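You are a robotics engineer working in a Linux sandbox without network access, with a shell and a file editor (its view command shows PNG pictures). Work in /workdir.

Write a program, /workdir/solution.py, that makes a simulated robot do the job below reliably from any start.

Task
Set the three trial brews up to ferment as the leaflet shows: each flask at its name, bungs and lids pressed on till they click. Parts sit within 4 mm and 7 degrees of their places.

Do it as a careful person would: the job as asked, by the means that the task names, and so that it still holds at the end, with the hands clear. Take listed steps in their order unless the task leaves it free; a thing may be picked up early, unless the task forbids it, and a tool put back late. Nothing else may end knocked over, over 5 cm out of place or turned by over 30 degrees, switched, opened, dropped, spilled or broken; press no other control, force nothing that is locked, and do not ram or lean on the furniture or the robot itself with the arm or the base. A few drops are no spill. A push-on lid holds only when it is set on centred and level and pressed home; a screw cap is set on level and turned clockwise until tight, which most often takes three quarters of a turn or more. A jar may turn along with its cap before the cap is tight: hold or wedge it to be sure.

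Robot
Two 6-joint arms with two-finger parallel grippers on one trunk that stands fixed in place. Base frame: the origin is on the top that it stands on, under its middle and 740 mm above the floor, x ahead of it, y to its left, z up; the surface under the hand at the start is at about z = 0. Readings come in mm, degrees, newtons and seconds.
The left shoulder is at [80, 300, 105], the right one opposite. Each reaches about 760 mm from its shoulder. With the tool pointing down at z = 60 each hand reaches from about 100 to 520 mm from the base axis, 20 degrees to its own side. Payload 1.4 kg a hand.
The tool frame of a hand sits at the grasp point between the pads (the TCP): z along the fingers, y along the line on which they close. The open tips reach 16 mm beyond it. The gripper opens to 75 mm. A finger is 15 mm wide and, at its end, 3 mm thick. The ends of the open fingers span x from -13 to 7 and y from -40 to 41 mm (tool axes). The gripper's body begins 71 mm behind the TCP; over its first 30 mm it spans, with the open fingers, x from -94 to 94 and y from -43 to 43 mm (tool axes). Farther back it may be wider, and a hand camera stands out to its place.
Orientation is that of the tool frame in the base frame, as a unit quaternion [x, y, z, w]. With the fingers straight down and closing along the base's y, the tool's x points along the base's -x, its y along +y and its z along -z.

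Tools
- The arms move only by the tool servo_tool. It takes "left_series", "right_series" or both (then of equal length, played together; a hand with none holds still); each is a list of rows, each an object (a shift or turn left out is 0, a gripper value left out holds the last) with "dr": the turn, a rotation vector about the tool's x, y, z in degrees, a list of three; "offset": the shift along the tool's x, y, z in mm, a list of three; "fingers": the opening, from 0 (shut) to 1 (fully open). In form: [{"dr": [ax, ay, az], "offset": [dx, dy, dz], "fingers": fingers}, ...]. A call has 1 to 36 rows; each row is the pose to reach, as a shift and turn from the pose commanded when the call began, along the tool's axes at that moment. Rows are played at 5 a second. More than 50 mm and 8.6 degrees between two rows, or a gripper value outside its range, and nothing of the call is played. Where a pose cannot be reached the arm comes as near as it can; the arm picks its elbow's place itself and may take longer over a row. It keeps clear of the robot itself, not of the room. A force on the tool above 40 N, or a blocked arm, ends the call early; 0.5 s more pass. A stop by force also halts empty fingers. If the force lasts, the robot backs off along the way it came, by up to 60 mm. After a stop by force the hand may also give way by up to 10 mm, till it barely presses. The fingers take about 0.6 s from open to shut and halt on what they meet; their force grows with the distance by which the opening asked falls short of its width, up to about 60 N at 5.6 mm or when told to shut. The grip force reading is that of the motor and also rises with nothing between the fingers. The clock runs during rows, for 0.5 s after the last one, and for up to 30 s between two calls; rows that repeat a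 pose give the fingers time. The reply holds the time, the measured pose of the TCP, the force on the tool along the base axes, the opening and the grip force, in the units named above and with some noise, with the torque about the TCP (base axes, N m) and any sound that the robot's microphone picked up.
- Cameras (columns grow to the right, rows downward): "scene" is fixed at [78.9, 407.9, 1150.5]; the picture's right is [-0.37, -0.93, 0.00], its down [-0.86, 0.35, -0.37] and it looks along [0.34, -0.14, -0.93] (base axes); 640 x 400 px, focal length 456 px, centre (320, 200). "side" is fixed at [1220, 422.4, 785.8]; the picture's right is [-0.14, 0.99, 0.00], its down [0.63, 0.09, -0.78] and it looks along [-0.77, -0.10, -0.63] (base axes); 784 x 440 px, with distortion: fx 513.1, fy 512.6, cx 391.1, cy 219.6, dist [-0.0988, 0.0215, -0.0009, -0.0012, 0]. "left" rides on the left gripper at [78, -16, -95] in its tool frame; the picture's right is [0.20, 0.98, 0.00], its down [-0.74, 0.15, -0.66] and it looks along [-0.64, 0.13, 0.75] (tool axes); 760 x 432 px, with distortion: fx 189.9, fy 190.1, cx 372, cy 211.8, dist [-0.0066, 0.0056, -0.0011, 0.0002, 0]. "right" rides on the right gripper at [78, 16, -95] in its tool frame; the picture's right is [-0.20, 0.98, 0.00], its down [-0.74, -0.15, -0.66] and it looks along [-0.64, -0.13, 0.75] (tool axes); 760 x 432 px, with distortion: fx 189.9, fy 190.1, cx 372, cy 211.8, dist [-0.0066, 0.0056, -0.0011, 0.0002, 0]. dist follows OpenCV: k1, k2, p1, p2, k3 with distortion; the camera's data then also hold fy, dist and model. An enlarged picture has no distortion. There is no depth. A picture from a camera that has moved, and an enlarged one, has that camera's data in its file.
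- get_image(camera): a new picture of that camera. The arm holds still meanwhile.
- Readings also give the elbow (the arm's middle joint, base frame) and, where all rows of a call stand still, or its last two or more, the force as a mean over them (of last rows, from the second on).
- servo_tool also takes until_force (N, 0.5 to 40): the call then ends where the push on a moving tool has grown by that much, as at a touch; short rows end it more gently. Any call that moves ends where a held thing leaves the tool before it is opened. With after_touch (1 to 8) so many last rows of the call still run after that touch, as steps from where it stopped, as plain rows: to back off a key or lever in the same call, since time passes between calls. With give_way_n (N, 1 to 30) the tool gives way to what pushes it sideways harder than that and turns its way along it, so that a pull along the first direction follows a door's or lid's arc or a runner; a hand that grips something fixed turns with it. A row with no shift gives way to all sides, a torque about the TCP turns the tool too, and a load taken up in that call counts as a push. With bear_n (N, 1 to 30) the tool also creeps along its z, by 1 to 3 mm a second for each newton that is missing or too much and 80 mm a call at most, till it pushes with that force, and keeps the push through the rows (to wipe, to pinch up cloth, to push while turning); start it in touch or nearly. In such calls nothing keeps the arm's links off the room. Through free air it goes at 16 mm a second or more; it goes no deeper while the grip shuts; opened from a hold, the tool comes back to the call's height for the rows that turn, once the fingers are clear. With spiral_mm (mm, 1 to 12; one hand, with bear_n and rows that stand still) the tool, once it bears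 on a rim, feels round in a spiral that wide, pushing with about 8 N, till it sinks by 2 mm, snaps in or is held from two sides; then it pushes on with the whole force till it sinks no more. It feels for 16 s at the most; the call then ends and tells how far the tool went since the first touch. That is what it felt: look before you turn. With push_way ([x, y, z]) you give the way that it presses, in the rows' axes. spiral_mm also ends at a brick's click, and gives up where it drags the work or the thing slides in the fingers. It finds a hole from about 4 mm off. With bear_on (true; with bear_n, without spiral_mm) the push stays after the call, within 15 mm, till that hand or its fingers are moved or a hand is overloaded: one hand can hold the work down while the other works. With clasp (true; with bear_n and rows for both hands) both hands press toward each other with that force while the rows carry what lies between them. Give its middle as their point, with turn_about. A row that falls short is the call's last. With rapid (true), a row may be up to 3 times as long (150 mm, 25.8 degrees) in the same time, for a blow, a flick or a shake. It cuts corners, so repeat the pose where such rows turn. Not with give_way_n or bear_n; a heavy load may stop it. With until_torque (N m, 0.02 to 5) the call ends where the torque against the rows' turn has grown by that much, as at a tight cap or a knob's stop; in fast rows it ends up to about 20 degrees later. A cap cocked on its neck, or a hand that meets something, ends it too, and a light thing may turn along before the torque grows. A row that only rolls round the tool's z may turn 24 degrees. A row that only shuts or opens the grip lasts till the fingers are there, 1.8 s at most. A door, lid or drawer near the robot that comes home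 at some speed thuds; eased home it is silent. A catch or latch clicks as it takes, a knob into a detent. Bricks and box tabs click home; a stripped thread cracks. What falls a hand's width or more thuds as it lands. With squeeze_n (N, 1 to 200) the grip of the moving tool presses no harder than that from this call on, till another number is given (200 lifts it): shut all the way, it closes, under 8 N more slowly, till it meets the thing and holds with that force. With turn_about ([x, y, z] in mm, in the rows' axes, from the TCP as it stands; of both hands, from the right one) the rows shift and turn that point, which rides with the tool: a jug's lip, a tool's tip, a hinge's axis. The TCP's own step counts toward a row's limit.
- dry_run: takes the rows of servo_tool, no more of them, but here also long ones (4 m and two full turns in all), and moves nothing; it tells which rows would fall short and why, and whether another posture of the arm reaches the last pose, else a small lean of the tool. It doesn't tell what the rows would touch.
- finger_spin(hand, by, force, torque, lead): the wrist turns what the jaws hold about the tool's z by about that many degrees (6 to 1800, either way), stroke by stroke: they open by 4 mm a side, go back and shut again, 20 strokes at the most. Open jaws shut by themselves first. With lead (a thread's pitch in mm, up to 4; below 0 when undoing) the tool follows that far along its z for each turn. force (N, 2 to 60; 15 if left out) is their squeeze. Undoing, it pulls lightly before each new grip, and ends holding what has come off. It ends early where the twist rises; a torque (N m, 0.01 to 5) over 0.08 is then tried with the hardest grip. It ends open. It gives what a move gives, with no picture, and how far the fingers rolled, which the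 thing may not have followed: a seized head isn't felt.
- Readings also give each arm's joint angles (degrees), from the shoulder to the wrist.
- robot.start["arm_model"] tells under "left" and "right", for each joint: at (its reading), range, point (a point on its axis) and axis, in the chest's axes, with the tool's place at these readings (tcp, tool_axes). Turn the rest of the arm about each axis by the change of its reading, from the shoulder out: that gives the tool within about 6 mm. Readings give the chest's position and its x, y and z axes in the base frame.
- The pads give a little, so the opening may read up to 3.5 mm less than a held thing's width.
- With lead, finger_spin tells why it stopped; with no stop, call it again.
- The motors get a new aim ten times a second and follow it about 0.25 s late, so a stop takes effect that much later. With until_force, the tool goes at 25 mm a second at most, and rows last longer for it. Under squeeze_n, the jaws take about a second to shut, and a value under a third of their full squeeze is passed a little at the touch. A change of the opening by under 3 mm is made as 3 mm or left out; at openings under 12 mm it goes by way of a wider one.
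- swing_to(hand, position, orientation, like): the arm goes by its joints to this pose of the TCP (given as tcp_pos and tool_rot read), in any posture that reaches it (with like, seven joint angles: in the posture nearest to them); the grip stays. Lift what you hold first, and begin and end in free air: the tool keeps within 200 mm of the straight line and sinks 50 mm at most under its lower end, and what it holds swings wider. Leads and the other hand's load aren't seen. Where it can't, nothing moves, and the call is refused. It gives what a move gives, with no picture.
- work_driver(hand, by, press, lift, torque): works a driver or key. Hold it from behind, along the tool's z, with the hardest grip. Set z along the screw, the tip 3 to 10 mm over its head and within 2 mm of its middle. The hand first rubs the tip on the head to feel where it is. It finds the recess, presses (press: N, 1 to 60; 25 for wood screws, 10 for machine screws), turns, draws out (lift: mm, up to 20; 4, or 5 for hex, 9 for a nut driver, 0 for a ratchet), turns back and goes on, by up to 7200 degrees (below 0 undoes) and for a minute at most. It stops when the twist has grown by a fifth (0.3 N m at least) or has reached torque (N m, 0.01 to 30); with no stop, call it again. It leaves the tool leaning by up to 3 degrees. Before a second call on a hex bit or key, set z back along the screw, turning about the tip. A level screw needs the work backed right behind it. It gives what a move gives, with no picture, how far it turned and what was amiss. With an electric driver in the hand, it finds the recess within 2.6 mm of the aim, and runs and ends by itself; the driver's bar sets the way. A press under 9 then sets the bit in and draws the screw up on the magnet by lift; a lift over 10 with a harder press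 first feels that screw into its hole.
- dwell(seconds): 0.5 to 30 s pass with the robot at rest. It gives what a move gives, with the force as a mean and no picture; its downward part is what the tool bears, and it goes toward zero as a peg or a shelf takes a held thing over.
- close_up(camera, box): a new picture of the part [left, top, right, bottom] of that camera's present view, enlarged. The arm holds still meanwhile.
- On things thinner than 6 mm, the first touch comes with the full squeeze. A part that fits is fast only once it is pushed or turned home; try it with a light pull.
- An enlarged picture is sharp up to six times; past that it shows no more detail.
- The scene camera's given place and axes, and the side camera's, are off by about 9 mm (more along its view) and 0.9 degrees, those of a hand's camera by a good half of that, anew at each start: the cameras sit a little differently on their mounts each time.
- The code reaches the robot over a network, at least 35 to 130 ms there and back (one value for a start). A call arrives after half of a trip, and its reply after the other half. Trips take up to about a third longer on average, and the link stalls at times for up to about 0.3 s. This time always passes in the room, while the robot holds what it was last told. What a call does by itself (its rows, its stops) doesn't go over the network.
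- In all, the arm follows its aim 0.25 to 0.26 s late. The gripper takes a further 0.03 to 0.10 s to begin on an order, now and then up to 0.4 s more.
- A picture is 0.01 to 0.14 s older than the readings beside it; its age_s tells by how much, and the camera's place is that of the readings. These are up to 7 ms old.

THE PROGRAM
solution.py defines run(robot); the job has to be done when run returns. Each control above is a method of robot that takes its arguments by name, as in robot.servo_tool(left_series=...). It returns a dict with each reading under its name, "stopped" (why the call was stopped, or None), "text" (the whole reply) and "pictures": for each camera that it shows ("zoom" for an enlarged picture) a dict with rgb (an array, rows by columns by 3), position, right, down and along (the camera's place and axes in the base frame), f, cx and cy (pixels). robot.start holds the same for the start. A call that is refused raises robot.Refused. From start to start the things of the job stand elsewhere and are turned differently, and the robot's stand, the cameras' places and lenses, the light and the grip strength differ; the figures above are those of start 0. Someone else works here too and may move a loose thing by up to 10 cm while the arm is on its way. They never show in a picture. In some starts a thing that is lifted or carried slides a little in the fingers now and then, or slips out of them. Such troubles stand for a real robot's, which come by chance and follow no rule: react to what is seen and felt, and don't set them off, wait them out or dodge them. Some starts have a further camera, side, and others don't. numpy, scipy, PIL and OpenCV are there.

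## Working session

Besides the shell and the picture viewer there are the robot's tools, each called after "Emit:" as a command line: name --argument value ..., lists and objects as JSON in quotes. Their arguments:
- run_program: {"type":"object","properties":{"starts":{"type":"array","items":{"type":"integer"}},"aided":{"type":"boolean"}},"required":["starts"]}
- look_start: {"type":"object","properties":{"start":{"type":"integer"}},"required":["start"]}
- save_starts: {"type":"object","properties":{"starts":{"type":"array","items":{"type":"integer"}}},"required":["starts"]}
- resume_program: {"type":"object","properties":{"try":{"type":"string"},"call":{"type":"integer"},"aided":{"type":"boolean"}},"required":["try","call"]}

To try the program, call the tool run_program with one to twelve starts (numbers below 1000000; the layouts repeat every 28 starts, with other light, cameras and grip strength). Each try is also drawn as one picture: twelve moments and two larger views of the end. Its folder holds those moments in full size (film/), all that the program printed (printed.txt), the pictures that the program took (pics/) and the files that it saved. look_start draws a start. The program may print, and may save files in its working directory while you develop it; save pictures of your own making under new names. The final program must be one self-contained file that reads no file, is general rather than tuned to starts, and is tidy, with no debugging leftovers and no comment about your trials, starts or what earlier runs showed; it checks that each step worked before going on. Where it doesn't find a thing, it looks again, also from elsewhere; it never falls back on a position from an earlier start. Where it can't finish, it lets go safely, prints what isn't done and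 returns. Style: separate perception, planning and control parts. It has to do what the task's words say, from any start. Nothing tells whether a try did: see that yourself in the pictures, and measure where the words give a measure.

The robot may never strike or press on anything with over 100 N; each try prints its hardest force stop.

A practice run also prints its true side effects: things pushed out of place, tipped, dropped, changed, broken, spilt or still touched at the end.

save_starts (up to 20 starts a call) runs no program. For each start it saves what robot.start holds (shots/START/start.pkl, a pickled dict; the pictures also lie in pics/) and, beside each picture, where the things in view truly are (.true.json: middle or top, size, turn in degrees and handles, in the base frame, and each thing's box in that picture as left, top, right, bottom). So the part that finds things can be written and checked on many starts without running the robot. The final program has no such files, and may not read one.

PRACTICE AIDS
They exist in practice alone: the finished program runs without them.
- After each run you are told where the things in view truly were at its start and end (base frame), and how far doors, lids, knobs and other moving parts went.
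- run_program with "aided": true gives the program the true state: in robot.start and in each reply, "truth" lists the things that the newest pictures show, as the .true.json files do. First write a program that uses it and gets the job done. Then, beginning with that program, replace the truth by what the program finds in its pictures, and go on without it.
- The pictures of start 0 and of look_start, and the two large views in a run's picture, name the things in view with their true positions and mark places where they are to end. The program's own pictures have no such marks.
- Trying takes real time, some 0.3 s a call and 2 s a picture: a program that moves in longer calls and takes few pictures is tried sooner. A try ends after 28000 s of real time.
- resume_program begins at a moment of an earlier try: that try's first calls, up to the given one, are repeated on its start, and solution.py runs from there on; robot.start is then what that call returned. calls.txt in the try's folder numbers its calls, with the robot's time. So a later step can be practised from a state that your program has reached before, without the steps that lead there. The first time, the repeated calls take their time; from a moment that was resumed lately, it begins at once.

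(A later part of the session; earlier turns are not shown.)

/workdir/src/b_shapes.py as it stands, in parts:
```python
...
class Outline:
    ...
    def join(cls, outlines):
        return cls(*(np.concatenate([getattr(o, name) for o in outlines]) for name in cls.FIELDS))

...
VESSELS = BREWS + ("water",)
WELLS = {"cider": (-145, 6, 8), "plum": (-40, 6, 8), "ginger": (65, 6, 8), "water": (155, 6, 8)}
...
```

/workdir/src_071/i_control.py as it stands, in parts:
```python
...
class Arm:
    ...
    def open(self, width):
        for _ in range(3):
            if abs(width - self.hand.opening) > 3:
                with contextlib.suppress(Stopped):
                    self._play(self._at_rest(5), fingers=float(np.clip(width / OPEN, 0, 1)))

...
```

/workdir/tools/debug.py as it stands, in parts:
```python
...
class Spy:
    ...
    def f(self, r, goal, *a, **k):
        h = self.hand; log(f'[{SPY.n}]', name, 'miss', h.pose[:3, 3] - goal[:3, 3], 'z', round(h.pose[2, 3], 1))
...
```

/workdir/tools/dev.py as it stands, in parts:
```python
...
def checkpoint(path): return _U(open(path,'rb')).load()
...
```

View /workdir/start0/pics/000_side.png

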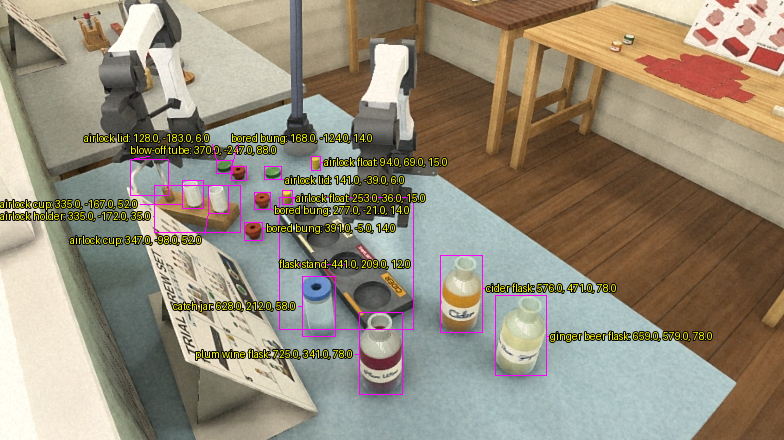

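```bash
cd /workdir && cat > tools/t77.py <<'EOF'
exec(open('/workdir/tools/dev.py').read())
A={}
for run in sys.argv[1:]:
    row={}
    for ck in sorted(glob.glob(run+'/ck_*.pkl'),key=lambda f:int(f.split('_')[-1][:-4])):
        J=checkpoint(ck); n=len(J.placed)
        if n in (4,7,9,13,14): row[n]=[J.placed[v,v].local[:2,3]-WELLS[v][:2] for v in VESSELS]
    for n in row: A.setdefault(n,[]).append(row[n])
    print(run[-7:],' | '.join(' '.join(f'{x:.1f},{y:.1f}' for x,y in row[n]) for n in (4,7,14) if n in row))
print(VESSELS,WELLS)
for n in A: print(n,np.mean(A[n],0).round(1).tolist(),np.std(A[n],0).round(1).tolist())
EOF
python3 tools/t77.py runs/071_start*; sed -n 236,300p src/b_shapes.py
```

```text
start20 0.6,-0.3 0.3,0.1 0.4,-0.8 1.7,0.0 | 1.1,-0.9 0.6,-0.2 0.7,-1.5 1.7,-0.4 | 1.2,-0.8 1.6,-0.3 1.2,-1.6 1.9,-0.5
_start4 0.3,0.7 -1.2,0.4 -0.6,2.8 2.1,-1.3 | 0.5,0.9 -0.5,0.2 -0.2,1.4 2.3,-1.5 | -0.1,0.2 -0.2,-0.2 -0.1,1.1 2.3,-1.5
start66 -0.5,-0.3 0.4,-0.7 -0.0,1.2 1.9,-1.3 | -0.2,-1.2 0.5,-0.7 -0.3,0.7 1.8,-1.1
start67 0.6,-0.1 0.2,-1.5 0.1,0.3 1.8,-0.0 | 1.2,-0.3 0.4,-1.7 -0.1,-0.6 1.8,0.0 | 1.8,-0.3 0.8,-1.8 -0.1,-0.9 1.7,0.2
start69 0.6,-0.4 -1.6,0.3 -0.6,0.8 1.3,-1.1 | -0.1,-1.3 -0.7,-0.7 -0.4,0.2 1.7,-1.0 | -0.5,-1.4 -0.3,-1.1 -0.9,-0.1 1.8,-0.9
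start71 1.0,-0.4 -2.1,-1.0 -0.7,-2.0 2.2,-1.2 | 0.8,-1.4 -1.1,-0.4 -1.3,-1.9 2.3,-0.8 | 0.7,-1.3 -1.0,-0.7 -1.6,-2.1 2.2,-0.6
start72 1.4,0.1 0.5,0.1 1.8,2.0 1.4,-0.3 | 1.6,-0.1 1.2,-0.1 1.1,1.1 1.2,0.0 | 0.7,-0.8 1.3,-0.7 0.9,1.1 1.6,-0.2
start78 1.2,0.6 0.0,1.2 -1.0,0.9 1.6,-0.4 | 1.1,0.0 0.4,-0.6 1.4,-1.3 1.6,-0.6 | -0.3,-0.7 1.0,-1.1 1.3,-1.1 1.8,-0.5
start79 -0.4,-0.0 1.4,-0.3 -1.2,-1.6 2.0,1.2 | -0.1,-0.3 1.2,-0.6 -1.8,-1.4 1.8,1.3 | 0.7,-0.8 1.4,-0.9 -1.8,-1.4 1.6,1.6
start80 0.4,-0.2 1.1,-0.8 -1.0,0.2 2.1,-1.4 | 0.2,-0.8 1.1,-1.1 0.1,0.1 2.0,-1.4 | 0.2,-0.5 0.5,-1.4 -0.1,0.0 2.1,-1.4
start81 1.3,0.5 2.3,-0.3 1.8,-0.8 2.2,-0.1 | 1.0,-0.8 1.8,-0.7 1.7,-0.7 2.2,-0.6 | 1.4,-1.4 1.4,-1.0 1.8,-0.9 2.1,-0.6
start82 0.3,0.3 0.8,0.8 -1.8,0.3 1.6,-0.9 | 0.6,-0.2 0.8,0.6 -1.4,-0.8 1.8,-1.0 | 1.0,0.5 1.2,1.1 -1.6,-0.9 1.8,-0.7
('cider', 'plum', 'ginger', 'water') {'cider': (-145, 6, 8), 'plum': (-40, 6, 8), 'ginger': (65, 6, 8), 'water': (155, 6, 8)}
4 [[0.6, 0.0], [0.2, -0.1], [-0.2, 0.3], [1.8, -0.6]] [[0.6, 0.4], [1.2, 0.7], [1.1, 1.3], [0.3, 0.7]]
7 [[0.6, -0.5], [0.5, -0.5], [-0.0, -0.4], [1.9, -0.6]] [[0.6, 0.6], [0.8, 0.6], [1.1, 1.0], [0.3, 0.7]]
9 [[0.7, -0.6], [0.6, -0.5], [-0.0, -0.4], [1.8, -0.6]] [[0.5, 0.6], [0.8, 0.6], [1.1, 1.0], [0.3, 0.7]]
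13 [[0.7, -0.7], [0.7, -0.7], [-0.1, -0.6], [1.9, -0.6]] [[0.7, 0.6], [0.8, 0.7], [1.2, 1.0], [0.3, 0.8]]
14 [[0.6, -0.7], [0.7, -0.7], [-0.1, -0.6], [1.9, -0.5]] [[0.7, 0.6], [0.8, 0.7], [1.2, 1.0], [0.2, 0.8]]
    """A line that is an edge from wherever it is seen."""

    def __init__(self, corners, inward, material):
        self.corners, self.inward, self.material = np.array(corners, float), inward, MATERIAL_INDEX[material]

    def outline(self, eye):
        return Outline.join([Outline(a + np.linspace(0.12, 0.88, 9)[:, None] * (b - a), unit(b - a), self.inward,
                                     self.material, ANY, True) for a, b in itertools.pairwise(self.corners)])


class Shape:
    """What a kind of thing looks like (pieces) and the room that it takes (hulls)."""

    def __init__(self, pieces, hulls):
        self.pieces, self.hulls = pieces, hulls
        self.corners = np.concatenate([hull.corners for hull in hulls])
        self.middle = (self.corners.min(0) + self.corners.max(0)) / 2
        self.height = self.corners[:, 2].max()
        self.skin = np.concatenate([hull.skin(20) for hull in hulls])
        self.size = np.ptp(self.corners, axis=0).max()

    def outline(self, eye):
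        return Outline.join([piece.outline(eye) for piece in self.pieces])


class Squashed:
    """A shape that is pressed to a share of its size along an axis."""

    def __init__(self, shape, axis, share):
        self.shape, self.matrix = shape, np.eye(3) - (1 - share) * np.outer(axis, axis)

    def outline(self, eye):
        plain = self.shape.outline(np.linalg.solve(self.matrix, eye))
        return Outline(plain.points @ self.matrix, plain.tangents @ self.matrix, plain.inward @ self.matrix,
                       plain.inner, plain.outer, plain.seen)


BREWS = ("cider", "plum", "ginger")
VESSELS = BREWS + ("water",)
WELLS = {"cider": (-145, 6, 8), "plum": (-40, 6, 8), "ginger": (65, 6, 8), "water": (155, 6, 8)}
STAND_TOP = 24.0
CUP_SEATS = ((-75, 0, 10), (-5, 0, 10))
FLOAT_SEAT = (0, 0, 35)
TUBE_SEAT = (70, 0, 5)
TUBE_SPAN = 90.0


def flask_shape(liquid):
    return Shape([Lathe([(0, 0, liquid, ""), (33, 0, liquid, ""), (34.5, 3, liquid, ""), (34.5, 16, liquid, "|"),
                         (34.5, 32, liquid, ""), (36.25, 39.5, "paper", "o|"), (36.25, 75.9, liquid, "o"),
                         (34.5, 84, liquid, "|"), (34.5, 105.5, "any", "o"), (34.5, 110, "any", "|"),
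                         (18, 127, "any", "o|"), (18, 151, "any", ""), (19.2, 151, "any", "|"),
                         (19.2, 155, "any", "o"), (14.4, 155, "any", "o"), (14.4, 130, "any", "")])],
                 [round_hull([(36, 0), (36, 109), (18, 127)]), round_hull([(18, 127), (19, 155)])])


def stand_shape():
    pieces = [Block((400, 110, STAND_TOP), "dark")]
    for name, (x, _, _) in WELLS.items():
        pieces += [Patch((x, -43.6, STAND_TOP), (35.1, 8.2), name), Patch((x, 50, STAND_TOP), (34.2, 3.6), name)]
    return Shape(pieces, [box_hull((-200, -55, 0), (200, 55, STAND_TOP))])


def leaflet_shape():
    card = Block((420, 193, 265), "paper", top_width=6)
```

```bash
cd /workdir && for r in runs/071_start* runs/068_start*; do echo -n "$r $(grep -o 'TUBE.*' $r/printed.txt) "; grep "tube" $r/log.txt | grep " at " | tail -1 | sed 's/.*tube//' ; done; cut -c1-150 runs/071_start20/log.txt | grep -v "round\| miss \| bear " | tail -22
```

```text
runs/071_start20 TUBE 0,-1,-2/t6  40/52 at [ 22.5  77.  -93.7] tilt 5.3
runs/071_start4 TUBE 0,-1,-1/t4  57/58 at [-76.5 -41.6 -90. ] tilt 0.9
runs/071_start66 TUBE 208,304,-54/t1 runs/071_start67 TUBE -1,-2,-1/t2  76/76 at [-50.   70.2 -91.1] tilt 2.0
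runs/071_start69 TUBE -1,0,0/t3  77/77 at [-65.9  49.2 -92.5] tilt 2.2
runs/071_start71 TUBE -2,0,0/t2  70/70 at [ -5.5  84.6 -91.2] tilt 0.7
runs/071_start72 TUBE -2,-1,0/t2  62/62 at [ 68.4  49.9 -91.8] tilt 1.4
runs/071_start78 TUBE -1,-1,-2/t4  56/66 at [-16.9  80.9 -92.5] tilt 4.2
runs/071_start79 TUBE 0,0,-2/t5  68/69 at [ 56.   56.3 -94.7] tilt 5.0
runs/071_start80 TUBE -1,-3,-2/t5  73/78 at [ 13.8  90.1 -90.1] tilt 1.3
runs/071_start81 TUBE -1,-2,-2/t5  70/73 at [ -5.2  78.6 -95.5] tilt 4.5
runs/071_start82 TUBE -2,-2,0/t2  73/73 at [ 69.   50.9 -91.5] tilt 1.6
runs/068_start12 TUBE -1,-1,0/t2  41/43 at [  8.6  84.8 -91.2] tilt 2.1
runs/068_start14 TUBE -1,-2,-2/t4  49/53 at [ 36.8  71.9 -94.6] tilt 3.1
runs/068_start18 TUBE 0,-3,-2/t5  50/49 at [ 28.9  83.8 -88. ] tilt 2.6
runs/068_start19 TUBE -2,-2,-1/t4  59/60 at [ -1.1  81.6 -94.1] tilt 3.5
runs/068_start20 TUBE 382,66,-54/t1 runs/068_start21 TUBE -1,-1,-2/t5  40/62 at [-52.6  60.7 -93.7] tilt 4.2
runs/068_start36 TUBE 0,-3,-2/t6  44/59 at [-19.1  81.4 -91.2] tilt 4.7
runs/068_start4 TUBE 283,204,-54/t1 runs/068_start45 TUBE 276,226,-54/t1 runs/068_start5 TUBE 0,0,-2/t5  69/71 at [-62.9  48.8 -94.9] tilt 4.8
runs/068_start7 TUBE -1,-2,-2/t5  62/64 at [ 74.5  23.8 -95.9] tilt 4.3
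runs/068_start9 TUBE -2,0,0/t2  71/72 at [ 62.1  55.2 -92.4] tilt 2.0
  [787] left bung 82/82, water 78/79, tube 61/62 off [ 0.7 -0.4 84.6] [ 0.7 -0.2 84.6] tilt [ 0.  -0.4] w 7.8
  [789] left bung 80/80, water 77/77, tube 61/62 off [ 0.1 -1.2 75.4] [-0.   0.4 75.5] tilt [ 0.1 -0.6] w 7.8
  [791] left bung 80/79, water 78/79, tube 59/59 off [ 2.6  1.2 70.9] [ 2.1  0.7 71.4] tilt [ 0.3 -0.1] w 7.8
  [793] left bung 80/80, water 78/79, tube 59/59 off [ 0.4  0.7 72.2] [ 0.5  1.1 72.1] tilt [-0.  -0.1] w 7.8
  [793 t886] _lower L on bung h62/p20
   [795] left bung 81/81, water 82/82, tube 56/57 off [ 0.8  0.1 61.9] [ 1.3 -0.2 61.5] tilt [-0.3  0. ] w 7.8
   [797] left bung 80/81, water 81/81, tube 56/58 off [ 0.3 -0.  54. ] [ 0.8  0.  53.6] tilt [-0.3  0.1] w 7.8
   [799] left bung 79/80, water 81/81, tube 57/57 off [ 0.4 -0.1 45.4] [ 0.8  0.  45. ] tilt [-0.2  0. ] w 7.8
   [801] left bung 80/81, water 82/82, tube 55/56 off [ 0.1  0.4 35.9] [ 0.4  1.  35.6] tilt [-0.2 -0.2] w 7.8
   [803] left bung 82/82, water 81/81, tube 57/58 off [ 0.5 -0.2 26.6] [ 0.9  0.1 26.2] tilt [-0.3 -0.2] w 7.8
   [805] left bung 84/85, water 84/84, tube 57/58 off [ 3.5  0.4 17.7] [ 3.7  0.  17.6] tilt [-0.1  0.2] w 7.8
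   [807] left bung 87/87, water 85/85, tube 58/60 off [ 2.  -0.4  9.2] [ 2.2 -1.   9. ] tilt [-0.1  0.2] w 7.8
   [809] left bung 85/85, water 85/85, tube 61/63 off [ 2.1 -0.7  1. ] [ 2.3 -1.1  0.8] tilt [-0.1  0.3] w 7.8
   [810] press 2.0 [384.1 183.3 222.1] F [-1.6, 0.2, -0.3]
   [811] left bung 86/86, water 83/83, tube 63/65 off [ 2.3 -0.1 -1.6] [ 2.7  0.4 -1.9] tilt [-0.2 -0.3] w 7.8
  [811 t906] _let_go L on bung h62/p20
  true [('h jar', [368, 145, 66], 133, 0)]
 [813 t909] confirm L tube on bung
  [815] left bung 78/77, water 82/82, tube 40/52 at [ 22.5  77.  -93.7] tilt 5.3
== checkpoint 815 placed 14 real 1637 wait 1519
[815 t912] park L 1.22
[816 t916] park R 1.22
```

```bash
cd /workdir; ls; ls runs | tail -20; wc -l src/*; cat tools/build.sh
```

```text
__pycache__
out
pics
runs
shots
solution.py
src
src_058
src_071
start0
tools
068_start5
068_start7
068_start9
069_start20
070_start45
071_start20
071_start4
071_start66
071_start67
071_start69
071_start71
071_start72
071_start78
071_start79
071_start80
071_start81
071_start82
072_start71
073_start71
074_start71
   226 src/a_base.py
   395 src/b_shapes.py
   197 src/c_edges.py
   225 src/d_world.py
   252 src/e_eyes.py
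   272 src/f_find.py
   216 src/g_plan.py
   315 src/h_grips.py
   200 src/i_control.py
   355 src/j_handle.py
   207 src/k_task.py
  2860 total
#!/bin/bash
# build.sh final | build.sh STOP [RESUME [extra.py]]
cd /workdir
cat src/[a-y]_*.py > solution.py
if [ "$1" != final ]; then
  printf '\nSTOP=%s; RESUME="%s"; EXTRA=None\n' "${1:-None}" "$2" >> solution.py
  cat tools/debug.py $3 >> solution.py
fi
python3 -m py_compile solution.py
```

```bash
cd /workdir; tools/build.sh None; cp -r src src_075; tail -c 3000 solution.py; cat src/k_task.py
```

```text
:'plum','ginger beer flask':'ginger','catch jar':'water','airlock cup':'cup','airlock float':'float','bored bung':'bung','airlock lid':'lid','airlock holder':'holder','blow-off tube':'tube','leaflet':'leaflet'}
def _surveyed(self, r):
    T = SPY.get_image(camera='scene').get('truth') or []; out = []
    for t in T + [t for t in SPY.start.get('truth') or [] if t['name'] not in [u['name'] for u in T]]:
        k = _KIND[t['name']]; B = self.world.all(k)
        if not B: continue
        e = [apply(b.pose, b.shape.middle)[:2] - t['centre'][:2] for b in B]; i = np.argmin(np.linalg.norm(e, axis=1))
        out.append((k, e[i], (np.degrees(yaw_of(B[i].pose)) - t['yaw'] + 90) % 180 - 90))
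    if out:
        m = np.median([e for _, e, _ in out], axis=0); print('survey', SPY.n, 'shift', m.round(), [(k, (e - m).round().tolist(), round(y)) for k, e, y in out if np.linalg.norm(e - m) > 12 or k == 'leaflet'])
trace(Job, 'survey', _surveyed); trace(Job, 'survey', _save); trace(Job, 'place', _save)
def _verdict():
    T = SPY.get_image(camera='scene')['truth']; of = lambda n: [t for t in T if n in t['name']]
    st = of('stand')[0]; S = inverse(upright((*st['centre'][:2], 0), st['yaw'] * DEG)); out = []
    def rel(t, x, z): return ','.join(f'{v:.0f}' for v in apply(S, t['centre']) - (x, 6, z)).replace('-0', '0') + (f'/t{t["tilt"]}' if t['tilt'] else '')
    for v, n, z in (('cider', 'cider', 85.5), ('plum', 'plum', 85.5), ('ginger', 'ginger', 85.5), ('water', 'jar', 65.5)):
        x = WELLS[v][0]; out.append(v[:2].upper() + ' ' + ' '.join(rel(t, x, z) for t in of(n)))
        for k, z in (('bung', 161), ('cup', 195), ('float', 203), ('lid', 235)):
            out += [k[0] + rel(t, x, z) for t in of(k) if np.hypot(*(apply(S, t['centre'])[:2] - (x, 6))) < 20]
    return ' '.join(out) + ' TUBE ' + ' '.join(rel(t, 108.7, 142) for t in of('tube'))
_run = run
def run(robot):
    global SPY
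    SPY = Spy(robot)
    try:
        if RESUME:
            SPY.n = int(RESUME.split('_')[-1][:-4]); job = _U(open(RESUME, 'rb')).load()
            for H in job.handlers.values(): H.clicks = job.link.clicks; job.planner.__dict__.update(whim=0., rng=np.random.default_rng(0))
            (EXTRA or Job.work)(job); job.leave()
        else: _run(SPY)
    except SystemExit: pass
    except Exception: log(''.join(l for l in traceback.format_exc().splitlines(True) if ', in g' not in l and '^^' not in l and 'r = f(' not in l)); print(traceback.format_exc().strip().split('\n')[-1])
    if SPY.truth:
        try: print(_verdict())
        except Exception as e: print('no verdict', repr(e))
    if _JOB and _JOB[0].placed:
        J = _JOB[0]; print('own', ' '.join(f"{n[:2]} {','.join(f'{v:.1f}' for v in (J.placed[n, n].local[:2, 3] - WELLS[n][:2]))}" for n in VESSELS if (n, n) in J.placed))
    pickle.dump(_MOVES, open('moves.pkl', 'wb'))
    print(f'placed {len(_JOB[0].placed) if _JOB else 0} calls {SPY.n} sim {SPY.t:.0f} real {time.time() - _T0:.0f} wait {SPY.wait:.0f}', _NOTES[:8])
# ======================================================================================
# TASK
# ======================================================================================

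AIRLOCKED = ("plum", "cider")
# The leaflet's steps in their order. Each is a list of (kind of thing, brew that it is for), in any order.
LEAFLET = [[(name, name) for name in VESSELS[::-1]],
           [("bung", name) for name in BREWS[::-1]],
           *([(kind, name) for name in AIRLOCKED] for kind in ("cup", "float", "lid")),
           [("tube", "ginger")]]
LOOKOUT = np.array([0, -20, -10, -12, 0, 0]) * DEG
# Bearings of the left and the right arm, counted outwards, for looking past them and with them.
BEARINGS = np.array([(70, -30), (-30, 30), (25, 0), (110, 70)]) * DEG
PARKED = 70 * DEG


class Job:
    TRIES = 6

    def __init__(self, robot):
        self.link, self.world = Link(robot), World()
        arms = [Arm(self.link, self.world, side) for side in self.world.hands]
        self.eyes = Eyes(self.link, self.world)
        self.finder, self.planner = Finder(self.eyes), Planner(self.world)
        self.handlers = {arm.hand: Handler(arm, self.finder, self.planner) for arm in arms}
        self.placed = {}

    # ---------------------------------------------------------------- finding

    def wake(self):
        """Raises the arms over everything that may stand on the bench, and sets the cameras up."""
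        for camera in self.eyes.fixed:
            self.eyes.balance_colours(camera, self.eyes.take(camera))
        for hand, handler in self.handlers.items():
            handler.arm.synchronise()
            handler.arm.open(OPEN)
            handler.arm.back_off(max(225 - hand.home[2], 10) * UP, 0.4)
            handler.arm.follow_postures(np.linspace(hand.posture, LOOKOUT + hand.posture * np.eye(6)[0], 20), 0.6)
            self.eyes.balance_colours(handler.camera, self.eyes.take(handler.camera))
            self.eyes.find_fingers(handler.camera)

    def lookouts(self):
        """Yields with the arms turned one way after another."""
        for bearings in BEARINGS:
            for handler, bearing in zip(self.handlers.values(), bearings):
                with contextlib.suppress(Failure):
                    handler.park(bearing)
            yield

    def survey(self):
        """Finds all things: from overhead where they show plainly, and else with any camera and in any part."""
        def search(cameras, least_view):
            for camera in cameras:
                if self.finder.missing():
                    self.finder.search(camera, least_view)
            self.world.fence = Fence(self.world)

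        search([self.eyes.overhead], 0.8)
        for count, _ in enumerate(self.lookouts(), 1):
            search([self.eyes.overhead], 0.8 - 0.1 * count)
            for handler in self.handlers.values():
                self.eyes.look_round(handler.camera, self.eyes.take(handler.camera))
            if count >= 3 and not self.finder.missing():
                return
        self.finder.doubt_holder()
        for _ in self.lookouts():
            search(self.eyes.cameras.values(), 0.3)
            if not self.finder.missing():
                return
        raise Failure("not found: " + ", ".join(self.finder.missing()))

    def find(self, thing):
        """Finds a thing that was lost from sight, with any camera and the arms in any place."""
        for _ in itertools.chain([None], self.lookouts()):
            if any(self.finder.trace(thing, camera) for camera in self.eyes.cameras.values()):
                return
        raise Failure(f"the {thing.kind} can't be found")

    # ---------------------------------------------------------------- placing

    def seat(self, kind, name):
        if kind in VESSELS:
            return well_seat(self.world.one("stand"), name)
        if kind == "bung":
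            return bung_seat(self.placed[name, name])
        if kind == "cup":
            return cup_seat(self.placed["bung", name])
        if kind == "tube":
            return TubeSeat(self.placed["bung", name], self.placed["water", "water"])
        return (float_seat if kind == "float" else lid_seat)(self.placed["cup", name])

    def spare(self, kind, name):
        """The things that can fill a target: the one that is in it but not fast, or else those in no target."""
        spare = [thing for thing in self.world.all(kind) if thing not in self.placed.values()]
        return ([thing for thing in spare if thing.parent is self.seat(kind, name).base]
                or [thing for thing in spare if thing.root.kind != "stand"])

    def choose(self, targets):
        """A target and a transfer to it; else a transfer that brings a thing nearer, and no target."""
        for target in targets:
            transfer = self.planner.direct(self.spare(*target), self.seat(*target))
            if transfer:
                return target, transfer
        for target in targets:
            for thing in self.spare(*target):
                transfer = self.planner.ferry(thing, self.seat(*target))
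                if transfer:
                    return None, transfer
        raise Failure(f"no arm can bring the {targets[0][0]} to its place")

    def place(self, targets):
        """Fills one of the targets, or gets nearer to that."""
        target, transfer = self.choose(targets)
        handler = self.handlers[transfer.hand]
        for other in self.handlers.values():
            if other is not handler:
                with contextlib.suppress(Failure):
                    other.park(PARKED)
        self.insist(handler, lambda: handler.load or handler.take(transfer.thing, transfer.grip, transfer.seat))
        self.insist(handler, lambda: handler.put(transfer.seat))
        if target and handler.clicked:
            self.placed[target] = transfer.thing
        handler.confirm(transfer.thing, transfer.seat)
        if target:
            self.check_float(handler, transfer.thing)
            self.placed[target] = transfer.thing

    def insist(self, handler, action):
        """Does something, and again after a failure as long as the hand keeps its hold."""
        for _ in range(2):
            try:
                return action()
            except Failure as failure:
                if handler.load is None or not handler.has_hold():
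                    raise
                self.recover(failure)
        return action()

    def check_float(self, handler, thing):
        """A float is hidden in its cup, but for a look from above."""
        if thing.kind == "float":
            for bearing in BEARINGS[:, 0]:
                with contextlib.suppress(Failure):
                    handler.park(bearing)
                seen = self.eyes.sees_float(self.eyes.overhead, thing.parent)
                if seen:
                    return
                if seen is not None and self.finder.find_again(thing, self.eyes.overhead):
                    raise Failure("the float has fallen beside its cup")

    def recover(self, failure):
        lost = [failure.thing] if isinstance(failure, Lost) else []
        for handler in self.handlers.values():
            lost.append(handler.notice_drop())
            handler.withdraw()
        for thing in filter(None, dict.fromkeys(lost)):
            if thing.held:
                self.handlers[thing.parent].watch(thing)
            else:
                self.find(thing)
        self.placed = {target: thing for target, thing in self.placed.items() if thing.parent}

    def step(self, targets):
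        """Does one step of the leaflet."""
        trouble = None
        for _ in range(self.TRIES + len(targets)):
            try:
                if trouble:
                    self.recover(trouble)
                for handler in self.handlers.values():
                    handler.put_aside()
                self.place([target for target in targets if target not in self.placed])
                trouble, self.world.berth, self.planner.whim = None, 0.0, 0.0
            except (Failure, np.linalg.LinAlgError) as failure:
                trouble, self.planner.whim = failure, 0.5 * bool(trouble)
            if all(target in self.placed for target in targets):
                return
        raise trouble or Failure("too many tries")

    def work(self):
        if not self.world.things:
            self.wake()
            self.survey()
        for targets in LEAFLET:
            if any(target not in self.placed for target in targets):
                self.step(targets)

    def leave(self):
        """Lets go of what is held, and takes the hands clear."""
        for handler in self.handlers.values():
            for action in (handler.notice_drop, handler.put_aside, handler.put_aside, handler.set_down,
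                           lambda: handler.park(PARKED)):
                with contextlib.suppress(Failure):
                    action()

    def undone(self):
        return [f"{kind} ({name})" for targets in LEAFLET for kind, name in targets if (kind, name) not in self.placed]


def run(robot):
    job = Job(robot)
    try:
        job.work()
    except Failure as failure:
        print(f"Stopped, because {failure}. Not in place: {', '.join(job.undone())}.")
    finally:
        job.leave()
```

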